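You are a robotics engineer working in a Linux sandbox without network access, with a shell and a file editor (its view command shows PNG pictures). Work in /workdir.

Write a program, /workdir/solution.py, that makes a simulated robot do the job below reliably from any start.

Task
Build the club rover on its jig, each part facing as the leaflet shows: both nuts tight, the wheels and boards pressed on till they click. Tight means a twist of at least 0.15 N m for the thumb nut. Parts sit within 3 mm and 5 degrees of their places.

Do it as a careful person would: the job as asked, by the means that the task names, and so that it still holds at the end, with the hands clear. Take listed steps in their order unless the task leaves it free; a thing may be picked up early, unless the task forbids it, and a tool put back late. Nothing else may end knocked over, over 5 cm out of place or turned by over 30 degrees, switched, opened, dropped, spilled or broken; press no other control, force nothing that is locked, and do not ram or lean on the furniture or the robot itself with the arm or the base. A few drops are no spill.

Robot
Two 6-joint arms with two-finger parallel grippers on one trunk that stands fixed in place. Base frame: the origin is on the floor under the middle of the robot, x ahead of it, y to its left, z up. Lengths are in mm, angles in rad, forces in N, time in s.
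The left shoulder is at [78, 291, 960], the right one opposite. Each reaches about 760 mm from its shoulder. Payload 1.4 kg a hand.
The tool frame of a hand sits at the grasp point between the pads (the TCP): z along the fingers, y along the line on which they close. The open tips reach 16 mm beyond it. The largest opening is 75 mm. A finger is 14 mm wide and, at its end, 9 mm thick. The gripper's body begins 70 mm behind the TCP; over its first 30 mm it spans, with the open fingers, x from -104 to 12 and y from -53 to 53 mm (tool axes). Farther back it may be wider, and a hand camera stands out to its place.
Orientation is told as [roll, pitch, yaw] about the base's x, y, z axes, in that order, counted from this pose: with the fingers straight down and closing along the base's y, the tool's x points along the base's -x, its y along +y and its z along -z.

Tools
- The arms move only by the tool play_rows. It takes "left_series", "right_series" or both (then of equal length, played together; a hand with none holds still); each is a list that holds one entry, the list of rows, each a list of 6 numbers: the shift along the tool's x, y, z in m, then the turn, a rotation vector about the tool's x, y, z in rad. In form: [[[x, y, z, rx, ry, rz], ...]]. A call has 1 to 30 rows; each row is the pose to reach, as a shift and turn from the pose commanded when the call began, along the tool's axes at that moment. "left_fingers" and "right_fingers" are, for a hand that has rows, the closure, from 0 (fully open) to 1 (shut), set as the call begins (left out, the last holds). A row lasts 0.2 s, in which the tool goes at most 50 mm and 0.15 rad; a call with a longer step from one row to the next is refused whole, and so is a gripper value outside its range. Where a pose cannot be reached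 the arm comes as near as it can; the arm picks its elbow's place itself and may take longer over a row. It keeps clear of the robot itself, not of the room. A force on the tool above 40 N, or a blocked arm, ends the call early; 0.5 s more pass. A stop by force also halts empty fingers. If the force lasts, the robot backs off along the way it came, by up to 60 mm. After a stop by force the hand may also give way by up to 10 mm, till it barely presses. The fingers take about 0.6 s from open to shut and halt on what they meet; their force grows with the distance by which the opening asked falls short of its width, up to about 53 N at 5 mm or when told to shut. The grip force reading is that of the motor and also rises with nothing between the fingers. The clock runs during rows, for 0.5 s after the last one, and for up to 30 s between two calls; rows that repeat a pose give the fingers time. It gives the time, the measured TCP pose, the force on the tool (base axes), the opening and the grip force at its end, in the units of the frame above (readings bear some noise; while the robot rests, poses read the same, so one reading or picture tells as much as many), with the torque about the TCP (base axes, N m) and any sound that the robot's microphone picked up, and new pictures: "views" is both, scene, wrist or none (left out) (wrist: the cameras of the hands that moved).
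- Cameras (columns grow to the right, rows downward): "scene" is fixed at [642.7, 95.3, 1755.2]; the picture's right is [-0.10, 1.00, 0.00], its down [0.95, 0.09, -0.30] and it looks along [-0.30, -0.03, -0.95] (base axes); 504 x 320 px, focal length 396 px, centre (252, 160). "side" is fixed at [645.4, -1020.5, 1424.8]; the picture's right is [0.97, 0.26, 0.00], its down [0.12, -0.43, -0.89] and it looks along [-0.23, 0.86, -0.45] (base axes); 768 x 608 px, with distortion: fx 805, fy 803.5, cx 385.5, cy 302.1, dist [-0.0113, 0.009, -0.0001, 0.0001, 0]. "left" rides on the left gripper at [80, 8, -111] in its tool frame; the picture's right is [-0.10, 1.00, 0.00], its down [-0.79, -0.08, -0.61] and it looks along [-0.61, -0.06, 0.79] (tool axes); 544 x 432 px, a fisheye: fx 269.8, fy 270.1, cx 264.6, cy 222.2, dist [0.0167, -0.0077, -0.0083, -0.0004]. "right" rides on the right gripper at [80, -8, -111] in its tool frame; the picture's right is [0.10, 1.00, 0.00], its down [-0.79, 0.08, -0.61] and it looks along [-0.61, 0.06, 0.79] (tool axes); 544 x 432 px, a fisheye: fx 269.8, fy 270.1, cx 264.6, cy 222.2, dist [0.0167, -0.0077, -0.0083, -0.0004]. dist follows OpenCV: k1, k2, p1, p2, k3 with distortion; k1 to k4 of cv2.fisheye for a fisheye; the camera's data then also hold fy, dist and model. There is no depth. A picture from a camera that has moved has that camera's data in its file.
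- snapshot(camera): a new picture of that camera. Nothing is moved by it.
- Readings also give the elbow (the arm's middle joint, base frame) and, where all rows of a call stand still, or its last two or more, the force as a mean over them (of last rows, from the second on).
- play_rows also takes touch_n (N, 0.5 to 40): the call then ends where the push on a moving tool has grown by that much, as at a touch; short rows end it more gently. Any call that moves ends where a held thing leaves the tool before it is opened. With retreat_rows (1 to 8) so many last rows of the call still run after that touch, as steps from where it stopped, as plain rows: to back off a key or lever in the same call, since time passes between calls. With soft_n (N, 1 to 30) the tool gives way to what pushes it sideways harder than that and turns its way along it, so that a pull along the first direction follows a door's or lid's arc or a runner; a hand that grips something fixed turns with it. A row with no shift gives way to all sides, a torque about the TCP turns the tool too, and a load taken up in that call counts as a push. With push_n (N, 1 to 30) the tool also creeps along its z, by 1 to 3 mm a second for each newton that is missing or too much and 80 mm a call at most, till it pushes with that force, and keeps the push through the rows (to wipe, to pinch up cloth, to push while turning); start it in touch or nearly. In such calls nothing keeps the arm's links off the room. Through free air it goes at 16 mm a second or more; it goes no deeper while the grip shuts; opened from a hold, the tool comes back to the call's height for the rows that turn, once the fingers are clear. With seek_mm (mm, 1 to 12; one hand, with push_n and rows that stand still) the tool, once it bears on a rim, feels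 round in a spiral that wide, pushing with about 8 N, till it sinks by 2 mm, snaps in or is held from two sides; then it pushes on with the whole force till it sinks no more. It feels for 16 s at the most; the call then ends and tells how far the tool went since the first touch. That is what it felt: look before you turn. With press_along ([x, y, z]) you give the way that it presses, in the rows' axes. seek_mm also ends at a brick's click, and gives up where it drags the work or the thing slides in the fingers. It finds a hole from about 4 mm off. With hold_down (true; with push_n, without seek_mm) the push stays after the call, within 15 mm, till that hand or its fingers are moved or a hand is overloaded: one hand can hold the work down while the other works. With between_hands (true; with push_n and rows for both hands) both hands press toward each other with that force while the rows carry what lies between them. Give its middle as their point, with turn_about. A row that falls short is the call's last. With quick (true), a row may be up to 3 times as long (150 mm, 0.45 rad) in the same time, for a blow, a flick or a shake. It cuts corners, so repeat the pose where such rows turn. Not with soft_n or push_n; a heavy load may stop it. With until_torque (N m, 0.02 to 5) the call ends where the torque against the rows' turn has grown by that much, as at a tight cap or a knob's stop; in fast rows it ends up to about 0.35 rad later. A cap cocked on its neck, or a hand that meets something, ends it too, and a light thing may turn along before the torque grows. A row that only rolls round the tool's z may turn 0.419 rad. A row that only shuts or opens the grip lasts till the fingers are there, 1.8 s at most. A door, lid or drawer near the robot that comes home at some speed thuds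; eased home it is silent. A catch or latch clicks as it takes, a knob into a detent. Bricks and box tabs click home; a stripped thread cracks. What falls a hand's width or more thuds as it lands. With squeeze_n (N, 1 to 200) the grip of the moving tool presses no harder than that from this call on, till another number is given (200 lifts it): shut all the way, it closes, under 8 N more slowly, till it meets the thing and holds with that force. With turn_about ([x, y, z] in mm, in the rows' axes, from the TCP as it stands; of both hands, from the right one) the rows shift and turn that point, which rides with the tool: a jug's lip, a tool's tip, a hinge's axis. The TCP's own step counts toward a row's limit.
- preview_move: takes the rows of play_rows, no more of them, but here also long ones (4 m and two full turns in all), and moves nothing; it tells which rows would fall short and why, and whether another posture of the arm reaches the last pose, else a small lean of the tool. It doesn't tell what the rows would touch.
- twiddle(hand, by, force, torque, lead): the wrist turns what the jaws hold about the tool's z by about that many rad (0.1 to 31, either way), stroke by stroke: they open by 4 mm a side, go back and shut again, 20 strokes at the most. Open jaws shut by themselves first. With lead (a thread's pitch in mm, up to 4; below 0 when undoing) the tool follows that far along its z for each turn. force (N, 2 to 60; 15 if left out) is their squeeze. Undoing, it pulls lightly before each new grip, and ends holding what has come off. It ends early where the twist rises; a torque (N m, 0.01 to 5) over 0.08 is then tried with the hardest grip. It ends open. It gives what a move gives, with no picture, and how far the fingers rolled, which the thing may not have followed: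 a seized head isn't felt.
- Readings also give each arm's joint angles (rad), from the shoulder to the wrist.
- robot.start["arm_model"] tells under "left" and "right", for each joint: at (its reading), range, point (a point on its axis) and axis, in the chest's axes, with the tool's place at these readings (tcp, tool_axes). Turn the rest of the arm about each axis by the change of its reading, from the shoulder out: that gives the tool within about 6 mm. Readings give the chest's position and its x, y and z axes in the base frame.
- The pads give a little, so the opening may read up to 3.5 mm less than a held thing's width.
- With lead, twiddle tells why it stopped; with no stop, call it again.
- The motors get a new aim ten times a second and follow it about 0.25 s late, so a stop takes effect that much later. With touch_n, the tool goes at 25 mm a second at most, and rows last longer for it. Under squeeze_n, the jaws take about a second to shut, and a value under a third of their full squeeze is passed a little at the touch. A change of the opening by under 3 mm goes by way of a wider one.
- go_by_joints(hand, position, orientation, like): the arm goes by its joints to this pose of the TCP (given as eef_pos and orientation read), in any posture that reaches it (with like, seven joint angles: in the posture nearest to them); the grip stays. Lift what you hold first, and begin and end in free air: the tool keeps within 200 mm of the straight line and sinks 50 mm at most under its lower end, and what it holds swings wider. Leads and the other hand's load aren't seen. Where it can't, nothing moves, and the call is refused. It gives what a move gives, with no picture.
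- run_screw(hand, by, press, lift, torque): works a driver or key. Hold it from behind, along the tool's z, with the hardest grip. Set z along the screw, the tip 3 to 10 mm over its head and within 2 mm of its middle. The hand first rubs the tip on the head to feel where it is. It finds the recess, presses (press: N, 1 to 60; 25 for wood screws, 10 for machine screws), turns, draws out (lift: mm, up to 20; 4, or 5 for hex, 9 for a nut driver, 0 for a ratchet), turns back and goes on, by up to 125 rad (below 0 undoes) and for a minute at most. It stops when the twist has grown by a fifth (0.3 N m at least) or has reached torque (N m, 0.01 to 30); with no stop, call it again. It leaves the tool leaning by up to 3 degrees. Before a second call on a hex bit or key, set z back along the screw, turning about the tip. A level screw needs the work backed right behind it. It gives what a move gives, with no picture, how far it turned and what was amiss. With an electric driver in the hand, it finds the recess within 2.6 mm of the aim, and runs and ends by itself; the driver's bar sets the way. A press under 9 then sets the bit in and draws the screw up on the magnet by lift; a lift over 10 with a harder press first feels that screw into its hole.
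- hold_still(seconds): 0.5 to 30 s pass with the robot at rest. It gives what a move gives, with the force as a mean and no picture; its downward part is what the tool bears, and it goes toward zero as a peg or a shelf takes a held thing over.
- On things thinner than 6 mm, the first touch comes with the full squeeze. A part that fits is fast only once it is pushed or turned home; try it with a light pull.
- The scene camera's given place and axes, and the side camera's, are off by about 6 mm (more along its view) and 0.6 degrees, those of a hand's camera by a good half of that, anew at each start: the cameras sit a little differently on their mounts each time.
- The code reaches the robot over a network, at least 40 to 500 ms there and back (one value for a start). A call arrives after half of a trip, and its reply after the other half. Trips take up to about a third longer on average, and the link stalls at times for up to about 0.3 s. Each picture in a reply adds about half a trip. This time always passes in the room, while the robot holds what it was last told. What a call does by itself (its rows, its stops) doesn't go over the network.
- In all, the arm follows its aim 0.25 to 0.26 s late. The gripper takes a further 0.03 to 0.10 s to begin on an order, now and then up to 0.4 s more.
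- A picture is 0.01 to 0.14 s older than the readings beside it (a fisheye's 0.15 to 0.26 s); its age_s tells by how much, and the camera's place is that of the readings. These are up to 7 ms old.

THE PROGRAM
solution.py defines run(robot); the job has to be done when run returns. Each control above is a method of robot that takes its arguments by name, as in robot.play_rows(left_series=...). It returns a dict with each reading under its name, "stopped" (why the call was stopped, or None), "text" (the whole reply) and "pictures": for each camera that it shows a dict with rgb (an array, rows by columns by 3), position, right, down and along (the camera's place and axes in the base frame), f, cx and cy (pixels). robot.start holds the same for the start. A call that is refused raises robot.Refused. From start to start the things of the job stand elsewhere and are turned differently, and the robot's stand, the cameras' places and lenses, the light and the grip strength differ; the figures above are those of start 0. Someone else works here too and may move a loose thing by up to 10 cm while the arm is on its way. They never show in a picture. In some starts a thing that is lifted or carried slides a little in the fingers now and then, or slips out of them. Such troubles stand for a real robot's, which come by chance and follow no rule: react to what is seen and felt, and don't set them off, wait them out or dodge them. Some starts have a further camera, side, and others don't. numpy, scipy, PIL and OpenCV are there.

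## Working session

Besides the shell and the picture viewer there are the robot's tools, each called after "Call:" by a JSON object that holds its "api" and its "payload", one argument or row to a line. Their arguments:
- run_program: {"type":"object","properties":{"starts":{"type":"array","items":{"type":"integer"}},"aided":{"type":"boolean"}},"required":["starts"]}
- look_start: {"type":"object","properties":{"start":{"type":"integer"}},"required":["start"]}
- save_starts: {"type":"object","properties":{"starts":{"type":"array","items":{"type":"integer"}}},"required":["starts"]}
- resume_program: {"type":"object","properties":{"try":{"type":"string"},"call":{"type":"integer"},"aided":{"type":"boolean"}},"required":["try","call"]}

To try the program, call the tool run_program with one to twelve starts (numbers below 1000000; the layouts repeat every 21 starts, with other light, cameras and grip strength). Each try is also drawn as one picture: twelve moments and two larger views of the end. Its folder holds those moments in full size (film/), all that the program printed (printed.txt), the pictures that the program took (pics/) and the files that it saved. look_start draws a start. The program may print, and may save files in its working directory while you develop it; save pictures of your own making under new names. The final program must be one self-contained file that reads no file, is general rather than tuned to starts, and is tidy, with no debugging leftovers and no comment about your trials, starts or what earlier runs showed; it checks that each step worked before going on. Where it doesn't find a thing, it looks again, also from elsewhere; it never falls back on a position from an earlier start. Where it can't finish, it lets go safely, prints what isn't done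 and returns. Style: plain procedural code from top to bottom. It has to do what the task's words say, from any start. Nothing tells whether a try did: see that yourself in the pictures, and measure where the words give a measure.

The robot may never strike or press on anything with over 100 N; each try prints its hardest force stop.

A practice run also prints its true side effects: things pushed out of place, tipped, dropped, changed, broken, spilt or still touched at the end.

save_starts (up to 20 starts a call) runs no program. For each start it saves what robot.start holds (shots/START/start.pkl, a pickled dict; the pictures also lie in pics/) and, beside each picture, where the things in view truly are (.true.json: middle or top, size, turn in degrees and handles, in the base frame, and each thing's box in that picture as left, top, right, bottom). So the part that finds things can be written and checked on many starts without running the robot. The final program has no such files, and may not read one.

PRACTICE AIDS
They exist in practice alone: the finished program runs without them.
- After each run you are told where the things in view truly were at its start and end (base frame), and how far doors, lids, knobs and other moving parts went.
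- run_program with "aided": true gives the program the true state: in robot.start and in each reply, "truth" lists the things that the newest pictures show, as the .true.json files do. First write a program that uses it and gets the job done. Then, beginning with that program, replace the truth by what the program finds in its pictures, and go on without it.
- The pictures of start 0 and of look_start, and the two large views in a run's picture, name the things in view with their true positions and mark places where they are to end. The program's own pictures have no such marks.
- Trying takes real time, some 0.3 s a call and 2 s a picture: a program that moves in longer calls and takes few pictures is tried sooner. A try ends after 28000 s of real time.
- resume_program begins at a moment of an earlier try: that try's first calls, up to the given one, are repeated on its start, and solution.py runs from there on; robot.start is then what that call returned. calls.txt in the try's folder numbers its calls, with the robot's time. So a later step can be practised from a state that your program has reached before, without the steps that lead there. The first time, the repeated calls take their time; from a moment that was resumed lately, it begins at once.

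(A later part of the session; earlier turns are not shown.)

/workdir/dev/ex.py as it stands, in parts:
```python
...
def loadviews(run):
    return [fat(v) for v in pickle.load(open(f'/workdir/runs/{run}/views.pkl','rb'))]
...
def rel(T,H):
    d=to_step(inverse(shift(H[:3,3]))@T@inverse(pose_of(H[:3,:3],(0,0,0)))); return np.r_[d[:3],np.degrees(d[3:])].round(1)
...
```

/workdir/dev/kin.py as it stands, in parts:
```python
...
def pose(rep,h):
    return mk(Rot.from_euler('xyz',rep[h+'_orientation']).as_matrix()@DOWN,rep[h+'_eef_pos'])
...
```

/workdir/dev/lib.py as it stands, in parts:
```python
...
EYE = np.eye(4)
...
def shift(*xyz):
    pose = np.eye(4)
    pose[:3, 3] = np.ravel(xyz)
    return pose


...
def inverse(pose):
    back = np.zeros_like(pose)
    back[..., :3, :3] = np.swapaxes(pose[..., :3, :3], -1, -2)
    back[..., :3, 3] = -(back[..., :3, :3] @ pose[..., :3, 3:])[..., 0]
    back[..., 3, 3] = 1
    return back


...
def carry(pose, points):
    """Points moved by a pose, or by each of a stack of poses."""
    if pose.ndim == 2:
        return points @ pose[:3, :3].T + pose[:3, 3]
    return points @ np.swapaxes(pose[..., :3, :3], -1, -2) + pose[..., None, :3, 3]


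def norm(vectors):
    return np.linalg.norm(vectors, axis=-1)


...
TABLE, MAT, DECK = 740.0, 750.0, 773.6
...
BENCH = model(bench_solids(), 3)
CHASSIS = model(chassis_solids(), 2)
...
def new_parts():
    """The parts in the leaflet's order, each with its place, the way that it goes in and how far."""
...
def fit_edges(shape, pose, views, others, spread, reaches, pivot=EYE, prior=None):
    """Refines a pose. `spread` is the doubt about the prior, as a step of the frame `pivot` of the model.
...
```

Call:
{"api": "run_program", "payload": {
  "starts": [254,260,262,258]
}}

```text
start 254: the program ran to its end; ended at 1377 s after 597 calls; force stops 0; side effects: none; picture: runs/051_start254/film.png
truly, at the start (base frame, mm): battery holder middle [597.0, 331.0, 760.0], turned 14.0 degrees; gear motor middle [451.0, 136.0, 761.0], turned 84.0 degrees; gear motor middle [450.0, -177.0, 761.0], turned 96.0 degrees; motor clamp middle [446.0, 240.0, 762.0], turned -90.0 degrees; thumb nut middle [367.0, 11.0, 757.0], turned 96.0 degrees; thumb nut middle [525.0, 365.0, 747.0], turned -70.0 degrees; drive wheel middle [590.0, 140.0, 778.0], turned 180.0 degrees; drive wheel middle [590.0, -180.0, 778.0], turned 0.0 degrees; controller board middle [363.0, -268.0, 762.0], turned -73.0 degrees; line sensor middle [425.0, -361.0, 762.0], turned -46.0 degrees; sonar module middle [559.0, -425.0, 747.0], turned -5.0 degrees; yellow banana plug middle [620.0, 424.0, 746.0], turned -95.0 degrees; yellow banana plug middle [620.0, 464.0, 746.0], turned 91.0 degrees; red banana plug middle [620.0, 400.0, 746.0], turned 117.0 degrees; black banana plug middle [620.0, 488.0, 746.0], turned 112.0 degrees; red banana plug middle [620.0, 360.0, 746.0],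 turned 94.0 degrees
truly, at the end (base frame, mm): battery holder middle [573.0, -20.0, 784.0], turned 90.0 degrees; gear motor middle [571.0, 33.0, 785.0], turned 89.0 degrees; gear motor middle [571.0, -74.0, 785.0], turned 91.0 degrees; motor clamp middle [581.0, -21.0, 800.0], turned -91.0 degrees; thumb nut middle [581.0, -48.0, 811.0], turned -32.0 degrees; thumb nut middle [581.0, 6.0, 811.0], turned 173.0 degrees; drive wheel middle [592.0, 49.0, 785.0], turned 177.0 degrees; drive wheel middle [592.0, -91.0, 785.0], turned 3.0 degrees; controller board middle [505.0, -21.0, 789.0], turned -90.0 degrees; line sensor middle [435.0, -20.0, 779.0], turned -92.0 degrees; sonar module middle [463.0, -20.0, 792.0], turned -89.0 degrees
[]

start 260: the program ran to its end; ended at 1543 s after 602 calls; force stops 0; side effects: none; picture: runs/051_start260/film.png
truly, at the start (base frame, mm): battery holder middle [580.0, 316.0, 760.0], turned 104.0 degrees; gear motor middle [451.0, 136.0, 761.0], turned 82.0 degrees; gear motor middle [450.0, -177.0, 761.0], turned 98.0 degrees; motor clamp middle [446.0, 240.0, 762.0], turned -90.0 degrees; thumb nut middle [569.0, 190.0, 757.0], turned 106.0 degrees; thumb nut middle [351.0, -31.0, 749.0], turned 53.0 degrees; drive wheel middle [590.0, 140.0, 778.0], turned 180.0 degrees; drive wheel middle [590.0, -180.0, 778.0], turned 0.0 degrees; controller board middle [475.0, -347.0, 766.0], turned -1.0 degrees; line sensor middle [333.0, -285.0, 754.0], turned -103.0 degrees; sonar module middle [689.0, -141.0, 748.0], turned 93.0 degrees; yellow banana plug middle [620.0, 464.0, 746.0], turned 91.0 degrees; black banana plug middle [620.0, 488.0, 746.0], turned 112.0 degrees; yellow banana plug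 middle [620.0, 424.0, 746.0], turned -95.0 degrees; red banana plug middle [620.0, 400.0, 746.0], turned 117.0 degrees; black banana plug middle [620.0, 528.0, 746.0], turned 91.0 degrees
truly, at the end (base frame, mm): battery holder middle [574.0, -20.0, 784.0], turned 90.0 degrees; gear motor middle [571.0, 34.0, 785.0], turned 90.0 degrees; gear motor middle [572.0, -72.0, 785.0], turned 91.0 degrees; motor clamp middle [581.0, -20.0, 800.0], turned -89.0 degrees; thumb nut middle [581.0, 8.0, 811.0], turned 65.0 degrees; thumb nut middle [581.0, -46.0, 811.0], turned -27.0 degrees; drive wheel middle [591.0, 51.0, 785.0], turned 176.0 degrees; drive wheel middle [592.0, -89.0, 785.0], turned 7.0 degrees; controller board middle [505.0, -20.0, 789.0], turned -90.0 degrees; line sensor middle [436.0, -20.0, 779.0], turned -89.0 degrees; sonar module middle [463.0, -20.0, 792.0], turned -89.0 degrees
truly, parts that move: brown mailer front wall turns from 90 (shut) to 0 (open) degrees: 0 at the start, 0 to 0 on the way, 0 at the end; brown mailer left front ear turns from 90 (shut) to 0 (open) degrees: -0 at the start, -0 to -0 on the way, -0 at the end; brown mailer right front ear turns from 90 (shut) to 0 (open) degrees: -0 at the start, -0 to -0 on the way, -0 at the end
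[]

start 262: the program ran to its end; ended at 1293 s after 506 calls; force stops 0; side effects: none; picture: runs/051_start262/film.png
truly, at the start (base frame, mm): battery holder middle [569.0, 304.0, 760.0], turned 42.0 degrees; gear motor middle [451.0, 136.0, 761.0], turned 83.0 degrees; gear motor middle [450.0, -177.0, 761.0], turned 96.0 degrees; motor clamp middle [446.0, 240.0, 762.0], turned -90.0 degrees; thumb nut middle [388.0, 189.0, 757.0], turned -32.0 degrees; thumb nut middle [549.0, 93.0, 757.0], turned -81.0 degrees; drive wheel middle [590.0, 140.0, 778.0], turned 180.0 degrees; drive wheel middle [590.0, -180.0, 778.0], turned 0.0 degrees; controller board middle [669.0, -209.0, 756.0], turned 155.0 degrees; line sensor middle [374.0, -274.0, 762.0], turned 4.0 degrees; sonar module middle [496.0, -361.0, 758.0], turned -55.0 degrees; knurled nut middle [619.0, -445.0, 757.0], turned 180.0 degrees; yellow banana plug middle [620.0, 464.0, 746.0], turned 91.0 degrees; black banana plug middle [620.0, 488.0, 746.0], turned 112.0 degrees; yellow banana plug middle [620.0, 424.0, 746.0], turned -95.0 degrees
truly, at the end (base frame, mm): battery holder middle [572.0, -20.0, 784.0], turned 90.0 degrees; gear motor middle [571.0, 33.0, 785.0], turned 90.0 degrees; gear motor middle [571.0, -73.0, 785.0], turned 91.0 degrees; motor clamp middle [581.0, -21.0, 800.0], turned -89.0 degrees; thumb nut middle [581.0, 7.0, 811.0], turned -7.0 degrees; thumb nut middle [581.0, -47.0, 811.0], turned -73.0 degrees; drive wheel middle [591.0, 50.0, 785.0], turned 163.0 degrees; drive wheel middle [591.0, -90.0, 785.0], turned 3.0 degrees; controller board middle [505.0, -20.0, 789.0], turned -89.0 degrees; line sensor middle [435.0, -21.0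, 779.0], turned -90.0 degrees; sonar module middle [463.0, -20.0, 792.0], turned -89.0 degrees
[]

start 258: the program ran to its end; ended at 1649 s after 803 calls; force stops 6, the hardest at 40 N; side effects: none; picture: runs/051_start258/film.png
truly, at the start (base frame, mm): battery holder middle [554.0, 268.0, 757.0], turned -10.0 degrees; gear motor middle [556.0, 132.0, 761.0], turned 39.0 degrees; gear motor middle [335.0, -90.0, 761.0], turned 50.0 degrees; motor clamp middle [626.0, 208.0, 762.0], turned -135.0 degrees; thumb nut middle [619.0, 95.0, 757.0], turned 94.0 degrees; thumb nut middle [774.0, 225.0, 747.0], turned 104.0 degrees; drive wheel middle [657.0, 36.0, 778.0], turned 135.0 degrees; drive wheel middle [431.0, -191.0, 778.0], turned -45.0 degrees; controller board middle [259.0, -43.0, 756.0], turned -28.0 degrees; line sensor middle [377.0, -339.0, 762.0], turned -21.0 degrees; sonar module middle [474.0, -152.0, 758.0], turned 38.0 degrees; rover chassis middle [499.0, -32.0, 787.0], turned -135.0 degrees; green work board middle [492.0, -25.0, 757.0], turned -135.0 degrees; knurled nut middle [264.0, -399.0, 757.0], turned 135.0 degrees; rover leaflet middle [669.0, -257.0, 873.0], turned -133.0 degrees
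truly, at the end (base frame, mm): battery holder middle [532.0, -66.0, 785.0], turned -135.0 degrees; gear motor middle [568.0, -27.0, 785.0], turned 45.0 degrees; gear motor middle [494.0, -102.0, 788.0], turned -136.0 degrees; motor clamp middle [537.0, -71.0, 802.0], turned 45.0 degrees; thumb nut middle [519.0, -90.0, 814.0], turned 36.0 degrees; thumb nut middle [774.0, 225.0, 747.0], turned 104.0 degrees; drive wheel middle [595.0, -30.0, 784.0], turned -14.0 degrees; drive wheel middle [496.0, -129.0, 789.0], turned 139.0 degrees; controller board middle [484.0, -18.0, 791.0], turned -135.0 degrees; line sensor middle [434.0, 31.0, 781.0], turned -135.0 degrees; sonar module middle [453.0, 12.0, 794.0], turned -135.0 degrees; class computer middle [284.0, -552.0, 777.0], turned -45.0 degrees; knurled nut middle [264.0, -399.0, 757.0], turned 135.0 degrees; repair board middle [351.0, -570.0, 745.0], turned -45.0 degrees; fan middle [390.0, -694.0, 757.0], turned -33.0 degrees; air duct middle [476.0, -618.0, 757.0], turned -45.0 degrees
truly, parts that move: brown mailer right front ear turns from 90 (shut) to 0 (open) degrees: -0 at the start, -0 to -0 on the way, -0 at the end
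['left thumb nut']
```

```bash
cd /workdir; python3 dev/sm.py 051 | cut -c1-420
```

```text
== 051_start254

battery left 32.0 cY t30@14 cX t30@90 3.8 t 62 + p2.0 END0.6 [0.2 1.1 0.3]
left motor left 18.8 cX t30@90 cX t30@90 2.4 t 134 + p2.0 END0.55 [-1.1 0.3 2.4]
right motor right 18.8 cX t15@90 cX t15@90 2.3 t 176 + p2.0 END0.58 [-0.7 1.1 1.9]
clamp left 22 cY t45@-1 cY t45@4 2.8 t 219 + p2.0 END0.64 [-0.7 0.4 0.3] c
left nut left 22.7 cY t30@153 cX t30@60 1.8 t 271 + p2.0 END0.7 [4.3 0.2 1.6]
tighten left cX t50@114 120 t 316 ...................SS 6.1 END0.36 [0.1 1.1 1.7] c
right nut right 22.7 cX t25@107 cX t25@120 1.7 t 591 - + p2.0 END0.63 [3.9 0.3 2.6]
tighten right cY t40@180 126 t 657 .......SS.S...S.....S..SSSSSSSSSSS 6.5 END0.5 [-0.9 0.3 0.4]
left wheel left 56 cY t8@46 cY t16@72 2.0 t 1014 - + p3.5 END0.76 [0. 1.5 1.5]
right wheel right 56 cY t9@128 cY t16@108 1.5 t 1087 + p5.0 END0.76 [0.9 1.7 1.5]
controller right 43.9 cX t15@107 cX t15@90 1.4 t 1144 + END0.61 [0.5 0.2 0.5]
line sensor right 28.7 cY t20@-136 cY t20@180 2.3 t 1187 + p4.0 END0.63 [1.9 0.5 1.2] >> 521 ['heard: pop']
line sensor right 28.7 cY t5@164 cY t5@178 0.9 t 1225 p2.0 END0.61 [1.7 0.7 1.8]
sonar right 15.8 cX t45@78 cZ t52@144 9.5 t 1253 OVER 13.4 cX t41@20 cY t15@1 slid(0.32,0.6,0.9) + p13.0 + p10.5 END0.36 [-0.5 0.2 0.2]
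DONE 11111111111 t 1376.9
== 051_start258
 c
battery left 32.0 cY t23@-178 cX t30@90 2.6 t 100 - + p2.0 END0.6 [-0.4 0.3 0.8]
left motor left 18.8 cX t30@90 cX t30@90 2.4 t 155 + p2.0 END0.58 [-1.4 0.7 2.8]
right motor right 18.8 cX t0@75 cX t0@128 1.5 t 189 !!the right motor is not where it was; trying again c c
right motor right 18.8 cX t0@23 cX t0@128 1.7 t 253 - - + p2.0 END0.44 [2.2 1.5 5.7] c c
right motor right 18.8 cX t10@84 cX t15@89 1.8 t 334 + p2.0 END0.52 [-3.8 1.1 4.3] c c
right motor right 22.0 cX t19@95 LOOSE 4.5 4.7 t 388 c
right motor right 18.8 cX t0@-6 cX t0@-0 1.6 t 434 + p2.0 END0.48 [-1.3 1.2 0.6]
clamp left 22 cY t50@-180 cY t74@36 6.1 t 470 OVER 22 cY t91@-144 cY t35@-180 + p2.0 END0.63 [-0.9 0.5 1.2] c c
left nut left 24.0 cY t53@135 LOOSE 0.6 8.8 t 569 >> 268 ['stopped in row 2 (left hand): the force on the tool passed its limit at 40 N (the readings are from a !!the left arm was stopped: stopped in row 2 (left hand): the force on the tool passed its limit at 40 N (the readings are from after the stop c
left nut left 24.0 cY t53@130 LOOSE -0.1 10.1 t 598 >> 282 ['stopped in row 4 (left hand): the force on the tool passed its limit at 40 N (the readings are from a !!the left arm was stopped: stopped in row 4 (left hand): the force on the tool passed its limit at 40 N (the readings are from after the stop c
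left nut left 24.0 cY t53@140 LOOSE 0.1 9.9 t 625 >> 297 ['stopped in row 1 (left hand): the force on the tool passed its limit at 40 N (the readings are from a !!the left arm was stopped: stopped in row 1 (left hand): the force on the tool passed its limit at 40 N (the readings are from after the stop c
left nut left 24.0 cY t53@138 LOOSE 0.8 8.3 t 653 !!the left thumb nut is not where it was; trying again c
left nut left 24.0 cY t54@135 LOOSE 0.1 9.2 t 676 >> 321 ['stopped in row 5 (left hand): the force on the tool passed its limit at 40 N (the readings are from a !!the left arm was stopped: stopped in row 5 (left hand): the force on the tool passed its limit at 40 N (the readings are from after the stop c
left nut left 24.0 cY t54@136 LOOSE -0.0 9.2 t 704 >> 335 ['stopped in row 6 (left hand): the force on the tool passed its limit at 40 N (the readings are from a !!the left arm was stopped: stopped in row 6 (left hand): the force on the tool passed its limit at 40 N (the readings are from after the stop c
left nut left 24.0 cY t53@135 LOOSE -0.3 9.5 t 731 >> 349 ['stopped in row 7 (left hand): the force on the tool passed its limit at 40 N (the readings are from a !!the left arm was stopped: stopped in row 7 (left hand): the force on the tool passed its limit at 40 N (the readings are from after the stop !!GAVE UP the left thumb nut could not be built in c
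right nut left 22.7 cX t35@120 cX t35@90 1.9 t 770 + p2.0 END0.59 [4.3 0.3 2.8]
tighten right cY t15@-144 144 t 818 ...............SS 6.1 END0.59 [-1.3 0.5 1.4]
left wheel left 16 cX t52@90 cX t45@90 6.8 t 1021 + p7.0 END0.74 [3.4 1.7 1.2]
left wheel left 56 cY t30@89 cY t30@89 1.8 t 1071 p2.0 END0.79 [0.4 1.1 1.5]
sonar right 21.0 cY t10@173 LIFT 0.8 t 1096
right wheel right 56 cY t26@-162 cY t38@-133 1.5 t 1130 + p2.0 END0.59 [0.5 1.3 0.7] c
controller right 43.9 cY t16@107 cX t0@31 2.4 t 1182 - + p2.0 END0.62 [0.6 0.2 0.5]
line sensor right 28.7 cX t10@114 cX t10@-120 5.2 t 1239 c
line sensor left 28.7 cX t10@60 cY t10@179 1.0 t 1287 + p2.0 END0.39 [-0. 0.4 0.7] c
sonar right 21.0 cY t25@-179 cX t34@150 7.3 t 1339 OVER 13.4 cY t64@20 cY t5@1 + p13.0 + p13.0 + p13.0 + p13.0 + p13.0 + p13.0 + p13.0 + p13.0 !!the sonar does not go in; trying again c
sonar right 45.1 cX t60@95 cX t5@-88 1.8 t 1590 >> 787 ['heard: pop'] + p10.5 END0.41 [0.7 0.9 0.4]
DONE 11110111111 t 1648.6
== 051_start260

sonar right 45.1 cX t45@93 LIFT 2.0 t 66
battery left 32.0 cX t30@104 cX t30@90 2.7 t 130 + p2.0 END0.59 [2.9 2.4 7.9] c
battery right 32.0 cX t37@89 cX t30@90 3.5 t 192 + p2.0 END0.6 [0.1 0.3 1.3]
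left motor left 18.8 cX t30@90 cX t30@90 2.4 t 236 + p2.0 END0.59 [-1.1 0.5 2.8]
right motor right 18.8 cX t30@90 cX t30@90 2.4 t 287 + p2.0 END0.57 [-0.9 0.6 2.2]
clamp left 22 cY t44@1 cY t45@4 2.9 t 338 + p2.0 END0.65 [-0.5 0.8 0.7] c
left nut left 22.7 cX t35@73 cX t35@61 1.8 t 394 + p2.0 END0.65 [4.1 0.3 1.4]
tighten left cX t50@115 120 t 433 ...................SS 6.1 END0.52 [-0.6 0.9 2.6] c c
right nut right 22.7 cX t53@69 cX t30@120 3.8 t 725 + p2.0 END0.65 [4.2 0.6 2.1]
tighten right cY t50@174 120 t 776 ..S.S.S.SS..S...S....S.S...SSSSSSSSSS 6.4 END0.53 [-0.5 0.8 2.1]
left wheel left 56 cY t11@63 cY t16@72 1.9 t 1173 + p3.5 END0.78 [0.4 1.2 1.5]
right wheel right 56 cY t12@90 cY t15@90 1.8 t 1222 + p3.5 END0.78 [0.4 0.9 2. ] c
controller right 43.9 cY t20@178 cX t20@91 1.6 t 1277 + END0.57 [0.3 0.1 0.6]
line sensor right 27.5 cY t1@-103 cY t39@-160 11.9 t 1324 OVER 28.7 cZ t53@41 cY t10@1 + p2.0 END0.65 [0.7 0.3 1.2] c
sonar right 21.0 cX t45@60 cY t57@-170 6.6 t 1432 OVER 13.4 cZ t66@13 cY t50@1 + p10.4 END0.4 [0.2 0.8 1. ]
DONE 11111111111 t 1542.6
== 051_start262

battery left 32.0 cY t45@43 cX t45@90 2.8 t 66 + p2.0 END0.53 [0.1 1.4 1. ]
left motor left 18.8 cX t30@90 cX t30@90 2.4 t 138 + p2.0 END0.54 [-0.6 0.2 1.4]
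right motor right 18.8 cX t20@90 cX t20@90 2.4 t 179 + p2.0 END0.61 [-0.9 0.5 3.1]
clamp left 22 cY t45@-1 cY t46@8 3.4 t 228 - + p2.0 END0.64 [-0.7 1. 0.6] c
left nut left 22.7 cY t35@14 cX t35@61 1.9 t 314 + p2.0 END0.59 [4.1 0.4 2. ]
tighten left cX t50@108 108 t 357 .....................SS 6.2 END0.43 [-0.3 1.4 3.6] c
right nut right 22.7 cX t40@101 cY t40@135 2.2 t 649 + p2.0 END0.63 [3.9 0.5 2.2]
tighten right cY t50@180 126 t 696 ..................SS 6.1 END0.52 [-0.7 0.6 1. ]
left wheel left 56 cY t16@72 cY t16@71 2.2 t 960 + p3.5 END0.78 [0.1 1.9 1.8]
right wheel right 56 cY t9@127 cY t16@108 1.6 t 1007 - + p3.5 END0.72 [0.2 1.4 1.3] c
controller right 52.0 cX t34@65 cY t50@-180 3.3 t 1093 + p2.0 END0.45 [0.4 0.2 1.2]
line sensor right 28.7 cX t20@-86 cY t20@180 2.7 t 1148 + p2.0 END0.61 [0.8 0.5 0.6]
sonar right 21.0 cY t0@-146 cY t30@-154 7.6 t 1192 OVER 13.4 cZ t62@51 cY t55@0 + p10.2 END0.45 [-0.2 0.5 1. ]
DONE 11111111111 t 1292.6
```

```bash
cd /workdir; sed -n '/## right motor/,/GAVE UP/p' runs/051_start258/log.txt | sed -E "s/\(the readings are from[^]]*\]/]/g; s/\(the readings are from.*; trying/ trying/" | cut -c1-260 | head -120
```

```text
## right motor right 18.8 cX t0@75 cX t0@128 1.5 t 189.0
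 refit 0.39 [ 1.  0. -2.] True [ 0.1  0.   0.  -0.   0.   0.1]the right motor is not where it was; trying again
 closely right motor [157. -75. 760.] [0.11 0.67 7.48]
 closely right motor [113. -43. 760.] [0.58 1.98 1.44]
## right motor right 18.8 cX t0@23 cX t0@128 1.7 t 253.2
 refit 0.52 [1.   0.55 2.22] True [ 0.   0.1  0.1 -0.   0.   0.1] close [-0.9 -0.5  0.2] gap 17.4 18.8
 grip 0.46 211 [ 2.1 -0.  -1.1  0.7  5.8 -0.5]
 watch 370 0.1 [-0.2  0.9 -0.3] grip 0.4 328 [-0.2 -2.8 -2.7 -0.1  1.   0.1]
  hover [1 1] [ 1.1 -0.1 -2.3] level [-0.2  1.7  3.3] end [-1.7  0.3  3.  -0.9  0.9 -0.3] False
 grip 0.34 354 [ 1.3  2.4  0.8  0.2 -0.4  0. ]
  hover [1 1] [ 0.  -0.3  0.7] level [-0.2  4.6  6.6] end [-1.8  4.1  6.7 -0.4  0.5 -0.2] False
 grip 0.33 364 [-0.6  0.2  1.   0.2 -0.3 -0.1]
  hover [1 1] [-0.6  0.3  1.3] level [ 3.5  4.6 -0. ] end [ 1.5  2.8  0.7 -0.6  0.9  0.1] True
  push 2.0 [1.  1.6 0.7]
 END 0.44 [2.2 1.5 5.7] chassis [ 0.1  0.  -0.4] []
 closely right motor [ 53.  45. 787.] [0.45 2.27 1.07]
 closely right motor [ 53.  45. 787.] [0.44 2.3  1.16]
## right motor right 18.8 cX t10@84 cX t15@89 1.8 t 334.8
 refit 0.5 [1.   0.51 2.42] True [ 0.2  0.1 -0.4 -0.2 -1.6 -0. ] close [-0.7 -1.  -0. ] gap 17.5 18.8
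 grip 0.46 194 [ 4.5  0.1 -2.5 -0.7  0.1  0.1]
 grip 0.46 193 [ 0.1  0.  -0.2 -0.3 -0.3  0. ]
  hover [-1  1] [ 1.2 -0.4 -0.6] level [ 0.6  2.6 -0.1] end [ 1.2  2.2 -0.3 -0.3 -0.2 -0.2] True
  push 2.0 [ 1.4  2.1 -0.2]
 END 0.52 [-3.8  1.1  4.3] chassis [-0.2 -0.3  0.4] []
 closely right motor [ 54.  47. 782.] [0.45 2.32 1.12]
 closely right motor [ 52.  48. 784.] [0.43 2.29 1.23]
## right motor right 22.0 cX t19@95 LOOSE 4.5 4.7 t 388.2
 refit 0.45 [1.   0.48 2.47] True [ 0.2  0.1  0.3 -1.5 -1.3  0.3] close [-0.7 -0.8  1.1] gap 18.9 22.0
 grip 0.47 189 [ 3.1  0.5 -1.6 -1.6 -1.7  0.5]
 grip 0.53 193 [-0.1  0.1  0.4  0.5 -0.5 -0.4]
 closely right motor [134. -85. 761.] [0.55 1.94 1.23]
## right motor right 18.8 cX t0@-6 cX t0@-0 1.6 t 434.0
 refit 0.52 [1.   0.55 2.2 ] True [-0.1  0.2 -0.1  0.  -0.  -0.2] close [ 0.   0.5 -0.8] gap 17.6 18.8
 grip 0.5 218 [ 1.8  0.4  1.2 -0.1  4.  -0.2]
 watch 370 0.1 [-0.2  0.9 -0.3] grip 0.41 337 [-0.4 -2.7 -2.2 -0.3  1.4 -0.1]
  hover [-1  1] [-0.6  0.1 -1.1] level [-0.8  1.9  1. ] end [-0.6  1.6  0.6 -0.4 -0.6 -0.1] True
  push 2.0 [0.2 0.  0.1]
 END 0.48 [-1.3  1.2  0.6] chassis [-0.4 -0.3  0.3] []
CKPT 3 217 t 470.1
## clamp left 22 cY t50@-180 cY t74@36 6.1 t 470.1
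 refit 0.48 [1.   0.4  2.64] True [ 0.1 -0.2  0.3  0.5 -0.2 -0.2] close [ 0.5 -0.5 -3. ] gap 20.9 22
## over to 22 cY t91@-144 cY t35@-180
 grip 0.72 23 [-0.2  0.   0.1 -0.   0.5  0.2]
 [anew 0.0 0.0 0 [-0.  0.  0. -0.  0. -0.]] offered 0.46 121 [ 1.9 -0.3  0.1 -0.7  0.8 -0.1]
 [anew 0.0 0.0 0 [ 0.  0.  0. -0. -0. -0.]] offered 0.51 119 [-0.6 -0.2  0.2 -0.3  0.  -0.1]
 close [ 0.6  0.1 -0.9] gap 20.6 22
 [anew 0.0 0.0 0 [ 0.  0.  0.  0.  0. -0.]] grip 0.49 108 [-0.9  0.2 -0.2  0.1 -0.3 -0.1]
 grip 0.58 108 [ 0.2  0.1 -0.4  0.1  0.1 -0.3]
 watch 310 0.1 [ 0.2  0.8 -0.5] grip 0.57 196 [-0.9 -0.2 -0.  -0.3  0.   0.2]
  hover [-0.4 -0.3 14.6 -0.2  0.2  0.2]  [1.1 0.7 1.9]  True
  push 2.0 [ 1.1 -0.1 -2.5]
 END 0.63 [-0.9  0.5  1.2] chassis [-0.2 -0.2  0.3] []
CKPT 4 256 t 554.9
 closely left thumb nut [-377.   12.  746.] [0.56 1.72 1.11]
 closely left thumb nut [-377.   14.  746.] [0.65 1.99 1.34]
## left thumb nut left 24.0 cY t53@135 LOOSE 0.6 8.8 t 569.5
 refit 0.68 [0.72 0.64 1.52] True [-0.   0.4 -0.  -0.  -0.   0.7] >> 268 ['stopped in row 2 (left hand): the force on the tool passed its limit at 40 N ] the left arm was stopped: stopped in row 2 (left hand): the force on the tool passed its limit at 40 N  tr
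 closely left thumb nut [-377.   15.  746.] [0.72 2.14 1.47]
## left thumb nut left 24.0 cY t53@130 LOOSE -0.1 10.1 t 598.4
 refit 0.59 [0.66 0.54 0.53] True [ 1.4 -1.6  1.4  0.3 -1.2 -2.9] >> 282 ['stopped in row 4 (left hand): the force on the tool passed its limit at 40 N ] the left arm was stopped: stopped in row 4 (left hand): the force on the tool passed its limit at 40 N  tr
 closely left thumb nut [-378.   14.  746.] [0.74 2.18 1.45]
## left thumb nut left 24.0 cY t53@140 LOOSE 0.1 9.9 t 625.8
 refit 0.61 [0.59 0.46 0.57] True [ 0.  -0.2  0.1 -0.   0.  -1.1] >> 297 ['stopped in row 1 (left hand): the force on the tool passed its limit at 40 N ] the left arm was stopped: stopped in row 1 (left hand): the force on the tool passed its limit at 40 N  tr
 closely left thumb nut [-378.   14.  746.] [0.75 1.54 1.36]
## left thumb nut left 24.0 cY t53@138 LOOSE 0.8 8.3 t 653.1
 refit 0.65 [0.72 0.28 0.43] True [-0.1  0.1 -0.1  0.  -0.  -0.8]the left thumb nut is not where it was; trying again
 closely left thumb nut [-376.   11.  747.] [0.73 1.96 1.44]
## left thumb nut left 24.0 cY t54@135 LOOSE 0.1 9.2 t 676.6
 refit 0.63 [0.63 0.51 0.73] True [-0.  -0.2  0.   0.  -0.  -1.6] >> 321 ['stopped in row 5 (left hand): the force on the tool passed its limit at 40 N ] the left arm was stopped: stopped in row 5 (left hand): the force on the tool passed its limit at 40 N  tr
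 closely left thumb nut [-377.   14.  746.] [0.69 1.94 1.36]
## left thumb nut left 24.0 cY t54@136 LOOSE -0.0 9.2 t 704.5
 refit 0.62 [0.65 0.54 0.14] True [-0.1 -0.1 -0.   0.  -0.  -1.5] >> 335 ['stopped in row 6 (left hand): the force on the tool passed its limit at 40 N ] the left arm was stopped: stopped in row 6 (left hand): the force on the tool passed its limit at 40 N  tr
 closely left thumb nut [-377.   14.  746.] [0.72 2.05 1.64]
## left thumb nut left 24.0 cY t53@135 LOOSE -0.3 9.5 t 731.3
 refit 0.61 [0.55 0.43 1.77] True [ 0.1 -0.1  0.1 -0.   0.  -0.1] >> 349 ['stopped in row 7 (left hand): the force on the tool passed its limit at 40 N ] the left arm was stopped: stopped in row 7 (left hand): the force on the tool passed its limit at 40 N  tr
GAVE UP the left thumb nut could not be built in
```

View /workdir/runs/051_start258/film.png

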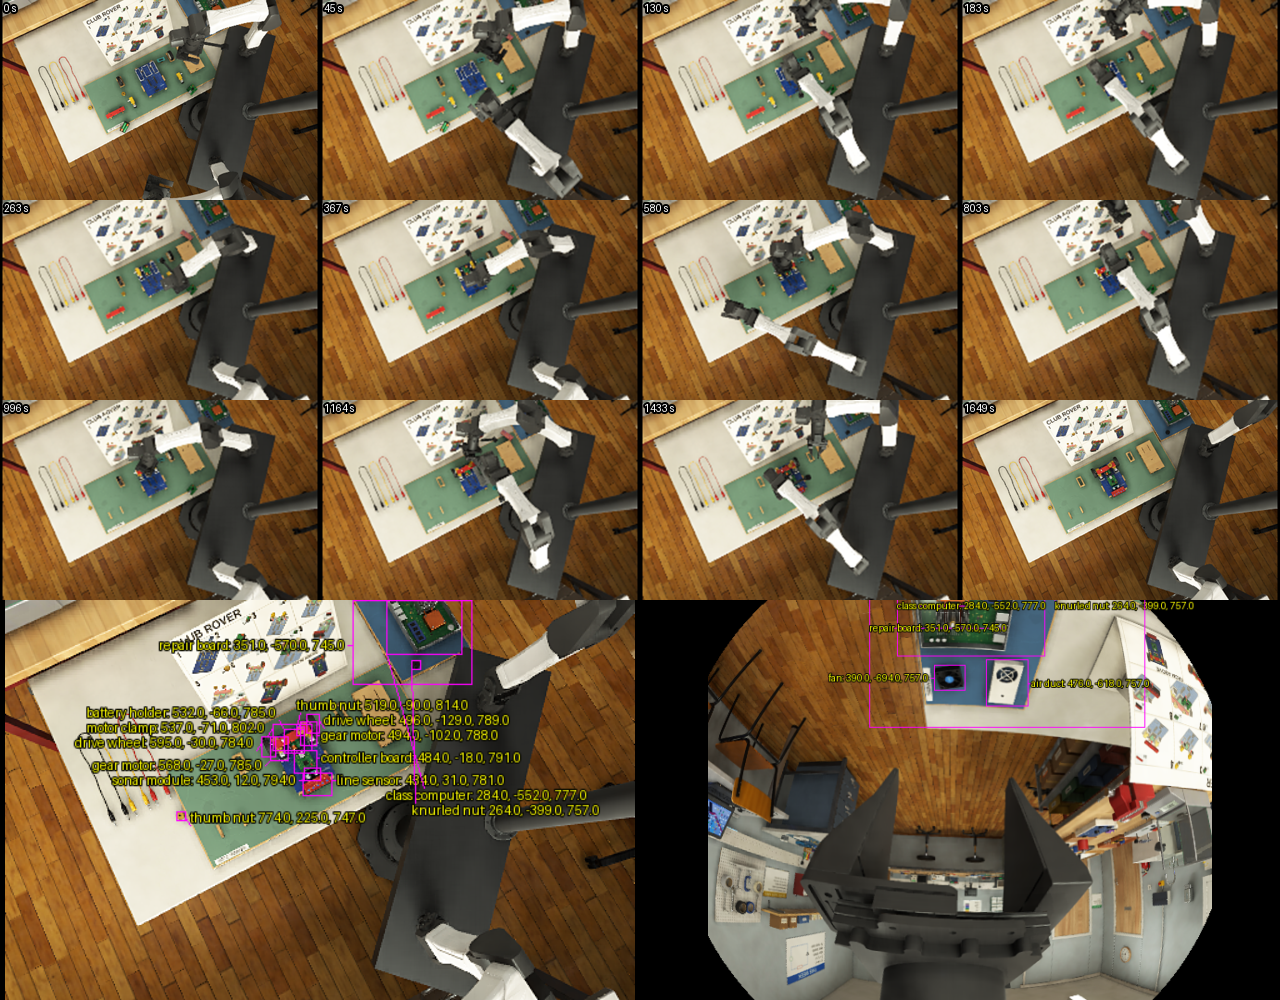

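```bash
cd /workdir/dev; export OMP_NUM_THREADS=1 OPENBLAS_NUM_THREADS=1; grep -E "^##| END|CKPT" ../runs/051_start258/log.txt | cut -c1-130 | tail -32
cat > t46.py <<'E'
from ex import *
V=loadviews(sys.argv[1])
for i,v in enumerate(V):
    P=carry(inverse(v.pose),np.array([0,0,DECK]))
    if norm(P)>260 or not v.sure or i%int(sys.argv[2]): continue
    parts=[(p.kind.shape,T) for p,(n,T) in zip(new_parts(),v.parts) if T is not None]
    f=fit_edges(CHASSIS,v.chassis,[v],[(BENCH,EYE)]+parts,(1.5,1.5,1.5,.03,.03,.01),(6,4,2),shift(0,0,DECK))
    print(i,v.call,round(f.score,2),rel(f.pose@shift(0,0,DECK),shift(0,0,DECK)),end=' | ' )
E
python3 t46.py 051_start258 4
```

```text
## left thumb nut left 24.0 cY t53@140 LOOSE 0.1 9.9 t 625.8
## left thumb nut left 24.0 cY t53@138 LOOSE 0.8 8.3 t 653.1
## left thumb nut left 24.0 cY t54@135 LOOSE 0.1 9.2 t 676.6
## left thumb nut left 24.0 cY t54@136 LOOSE -0.0 9.2 t 704.5
## left thumb nut left 24.0 cY t53@135 LOOSE -0.3 9.5 t 731.3
CKPT 5 358 t 760.0
## right thumb nut left 22.7 cX t35@120 cX t35@90 1.9 t 770.2
 END 0.59 [4.3 0.3 2.8] chassis [-0.1 -0.5 -0. ] []
## tighten right cY t15@-144 144 t 818.3
 watch 370 0.0 [ 0.3  0.8 -0.5] END 0.59 [-1.3  0.5  1.4] chassis [-0.1 -0.3  0.3] []
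CKPT 6 451 t 1021.3
## left wheel left 16 cX t52@90 cX t45@90 6.8 t 1021.3
 END 0.74 [3.4 1.7 1.2] chassis [ 0.6 -0.2 -0.5] []
## left wheel left 56 cY t30@89 cY t30@89 1.8 t 1071.7
 END 0.79 [0.4 1.1 1.5] chassis [ 0.2 -0.3 -0.3] ['snap']
CKPT 7 498 t 1096.8
## sonar right 21.0 cY t10@173 LIFT 0.8 t 1096.8
## right wheel right 56 cY t26@-162 cY t38@-133 1.5 t 1130.1
 END 0.59 [0.5 1.3 0.7] chassis [-0.1 -0.1 -0.1] ['snap']
CKPT 8 537 t 1167.1
## controller right 43.9 cY t16@107 cX t0@31 2.4 t 1182.0
 END 0.62 [0.6 0.2 0.5] chassis [-0.4  0.3 -0.3] ['snap']
CKPT 9 576 t 1239.8
## line sensor right 28.7 cX t10@114 cX t10@-120 5.2 t 1239.8
## line sensor left 28.7 cX t10@60 cY t10@179 1.0 t 1287.2
 END 0.39 [-0.   0.4  0.7] chassis [-0.2 -0.  -0.3] ['snap']
CKPT 10 617 t 1326.3
## sonar right 21.0 cY t25@-179 cX t34@150 7.3 t 1339.8
## over to 13.4 cY t64@20 cY t5@1
## sonar right 45.1 cX t60@95 cX t5@-88 1.8 t 1590.0
 END 0.41 [0.7 0.9 0.4] chassis [1.5 0.7 0.7] ['pop', 'snap']
CKPT 11 801 t 1636.9
16 43 0.68 [ 0.1  0.2 -0.1  0.1  0.  -0. ] | 20 62 0.66 [-0.1 -0.2  0.  -0.   0.  -0. ] | 28 91 0.58 [-0.3  0.5 -0.4  0.2  0.2 -0.1] | 36 108 0.49 [-0.4  0.2 -0.4 -0.4 -0.3 -0. ] | 40 125 0.48 [-0.1 -0.8 -0.3 -0.3  0.2 -0.4] | 44 143 0.51 [ 0.1 -0.4 -0.3 -0.4 -0.2 -0.4] | 48 150 0.59 [ 0.1  0.3 -0.1 -0.1  0.1 -0.5] | 52 173 0.52 [-0.4 -0.3 -0.7 -0.3 -0.2  0.3] | 56 185 0.57 [-0.2 -0.1 -0.2 -0.  -0.3  0.5] | 60 198 0.59 [-1.1 -0.  -0.8 -0.1 -0.1  0.5] | 72 255 0.55 [-0.2 -0.2  0.2 -0.1 -0.2  0.4] | 88 316 0.0 [-0.2 -0.2  0.3 -0.  -0.2  0.3] | 96 360 0.51 [-0.  -0.1  0.4 -0.1 -0.1  0.3] | 104 449 0.45 [-0.7 -0.5 -0.5 -0.2  0.1  0.3] | 116 507 0.46 [-0.3 -0.4 -0.3 -0.3 -0.1 -0.3] | 124 542 0.67 [ 1.   0.  -0.  -0.5 -0.2 -0.1] | 128 564 0.61 [-0.3  0.3 -0.6  0.1  0.2 -0.3] | 136 597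 0.59 [-0.6  0.5 -0.3  0.   0.2  0. ] | 144 633 0.49 [-0.6 -0.1 -0.2  0.  -0.4 -0.3] | 148 649 0.45 [-0.2 -0.  -0.3  0.  -0.2 -0.2] | 152 665 0.43 [-0.5 -0.3  0.3 -0.  -0.1 -0.2] | 156 680 0.46 [-0.3 -0.4  0.1 -0.1 -0.1 -0.1] | 160 695 0.44 [-0.2 -0.4  0.  -0.  -0.1 -0.2] | 164 709 0.43 [-0.3 -0.4 -0.1 -0.  -0.2 -0.1] | 168 724 0.42 [-0.3 -0.3 -0.3  0.  -0.1 -0. ] | 172 737 0.46 [-0.6 -0.3  0.  -0.2  0.1  0. ] | 176 752 0.45 [-0.2 -0.2  0.1  0.  -0.1 -0.1] | 180 774 0.48 [-0.6  0.  -0.2  0.7 -0.1 -0.1] | 
```

```bash
cd /workdir; sed -n '/## over to 13.4/,$p' runs/051_start258/log.txt | cut -c1-330 | head -60; cd dev; python3 t46.py 051_start258 1 | tr '|' '\n' | tail -9
```

```text
## over to 13.4 cY t64@20 cY t5@1
 grip 0.55 205 [ 1.2  0.8  0.6 -0.4 -0.6  0.7]
 offered 0.5 90 [ 1.6 -0.9  2.5  1.3 -0.4  0.3]
 offered 0.52 87 [ 2.9  1.9  0.   0.1 -0.5 -0.4]
 close [-0.8  0.3 -0.9] gap 11.7 13.4
 grip 0.54 82 [-1.3 -0.8 -2.1  0.4  0.6 -1.3]
 grip 0.52 84 [ 1.8  0.5 -2.9 -0.1  1.   0.5]
 watch 310 0.0 [-0.6 -0.6 -0.5] grip 0.49 296 [ 1.6  0.  -1.9 -0.1 -0.3 -0.1]
  hover [-0.5  0.4  7.7  0.   0.1 -0.1]  [-0.8  0.4  4.8]  True
  push 4.0 [-1.7  0.1  3.6]  push 7.5 [-2.4  0.1  1.2]  push 10.5 [-2.2  0.2  0.8]  push 13.0 [-0.2 -0.2 -0.5]
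 grip 0.45 286 [-0.6  0.1  0.  -0.1  0.2  0.1]
 grip 0.44 293 [-0.3  0.   0.6 -0.4 -0.6  0. ]
  hover [-0.4  1.4 11.8  0.3  0.2 -0. ]  [-0.5 -0.5  3.3]  True
  push 4.0 [ 0.3 -0.9  2.2]  push 7.5 [-2.  -1.3  0.6]  push 10.5 [-1.6 -1.4 -0.2]  push 13.0 [-1.7 -0.9 -0.5]
 grip 0.44 285 [ 0.2  0.  -0.5  0.1  0.7  0. ]
 grip 0.42 296 [-0.1 -0.   0.2 -0.2 -0.3  0. ]
  hover [-1.3  2.1 10.4  0.2  0.3  0.2]  [-2.2  0.6  2.5]  True
  push 4.0 [-2.4  0.3  1.5]  push 7.5 [-2.3  0.4  0.6]  push 10.5 [-3.2  0.2  0. ]  push 13.0 [-3.2 -0.3 -1.2]
 grip 0.47 286 [ 0.1  0.1 -0.4 -0.1  0.1  0. ]
 grip 0.43 295 [-0.2 -0.1  0.5  0.2  0.1 -0.1]
  hover [ 0.3 -0.8  7.8 -0.1  0.1 -0.1]  [-0.4 -2.2  4.1]  True
  push 4.0 [-2.1 -2.3  3.7]  push 7.5 [-0.9 -1.9  2.1]  push 10.5 [-0.3 -1.9  1.8]  push 13.0 [-0.8 -3.2  0.5]
 grip 0.44 292 [ 0.2  0.1 -0.3 -0.2 -0.1  0.2]
 grip 0.45 292 [-0.1 -0.   0.3 -0.2 -0.2 -0.1]
  hover [ 0.   3.  11.2  0.4  0.4 -0. ]  [ 1.5 -0.2  3.5]  True
  push 4.0 [ 1.7 -0.2  2.5]  push 7.5 [0.3 0.1 1.7]  push 10.5 [ 1.3 -0.2  0.6]  push 13.0 [-0.1 -0.5  0.2]
 grip 0.43 287 [ 0.1 -0.1 -0.3  0.3  0.3  0. ]
 grip 0.44 297 [ 0.  -0.   0.   0.1 -0.4  0.1]
  hover [-0.2 -0.6  9.6 -0.1 -0.3  0.1]  [0.5 0.2 4.2]  True
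  push 4.0 [0.4 0.6 3.1]  push 7.5 [-1.3  0.1  2.4]  push 10.5 [-1.3  0.1  1.4]  push 13.0 [-1.4 -0.5  0.5]
 grip 0.46 287 [ 0.1  0.1  0.  -0.4  0.2 -0. ]
 grip 0.44 296 [-0.2 -0.   0.4  0.1  0.1 -0.1]
  hover [-2.   0.   9.7  0.2 -0.   0.1]  [-2.1 -0.5  4.2]  True
  push 4.0 [-3.1 -0.5  3.1]  push 7.5 [-3.6 -1.2  1.7]  push 10.5 [-4.8 -1.5  1.1]  push 13.0 [-4.2 -1.5  0.6]
 grip 0.45 295 [ 0.2  0.1 -0.4 -0.   0.2  0.1]
 grip 0.42 293 [-0.2 -0.1  0.2  0.2 -0.3 -0.1]
  hover [ 1.3 -2.1  7.4 -0.3  0.4 -0.2]  [ 2.  -1.9  4.5]  True
  push 4.0 [ 2.2 -2.1  3.5]  push 7.5 [ 1.8 -2.5  2.4]  push 10.5 [ 1.  -2.8  1.4]  push 13.0 [ 0.6 -2.9  1. ]
 grip 0.44 292 [ 0.2  0.1 -0.4 -0.2 -0.3 -0.1]
the sonar does not go in; trying again
 closely sonar [ -1. -62. 840.] [0.5  2.64 1.28]
## sonar right 45.1 cX t60@95 cX t5@-88 1.8 t 1590.0
 refit 0.45 [0.56 0.32 0.47] True [ 0.1 -0.3 -0.5 -1.4  2.4 -1.3] close [0.1 1.3 1.2] gap 43.3 45.1
 >> 787 ['heard: pop']  grip 0.36 218 [-2.8  0.6  3.  -1.3 -0.2  2.3]
 watch 310 0.1 [ 0.7  0.5 -0.5] grip 0.39 540 [ 0.7 -0.9  1.2  0.5 -0.5  0.4]
  hover [ 0.7 -0.2  8.4  0.4  0.1  0. ]  [-0.5  0.9  6. ]  True
  push 4.0 [-0.3  0.7  4.9] pop  push 7.5 [-0.4 -1.2  2.6] pop >> 795 ['heard: snap']   push 10.5 [-0.6  1.   0.4] pop snap
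 END 0.41 [0.7 0.9 0.4] chassis [1.5 0.7 0.7] ['pop', 'snap']
CKPT 11 801 t 1636.9
DONE [('battery ', np.True_), ('left mot', np.True_), ('right mo', np.True_), ('clamp', np.True_), ('left thu', False), ('right th', np.True_), ('left whe', True), ('right wh', True), ('controll', True), ('line sen', True), ('sonar', True)] t 1648.6
 174 749 0.44 [-0.6 -0.1 -0.3 -0.   0.  -0.1] 
 176 752 0.45 [-0.2 -0.2  0.1  0.  -0.1 -0.1] 
 178 764 0.42 [-0.4 -0.  -0.1  0.3 -0.2 -0.1] 
 180 774 0.48 [-0.6  0.  -0.2  0.7 -0.1 -0.1] 
 181 777 0.28 [-0.4  0.5 -0.2 -0.6 -0.6  0.1] 
 182 779 0.56 [-0.2 -0.1  0.6  0.5 -0.3 -0.2] 
 183 788 0.42 [ 1.3 -0.6  2.8 -0.1  0.5  0.3] 
 185 800 0.53 [ 1.3  0.6  1.   0.3 -2.3  0.2] 
 
```

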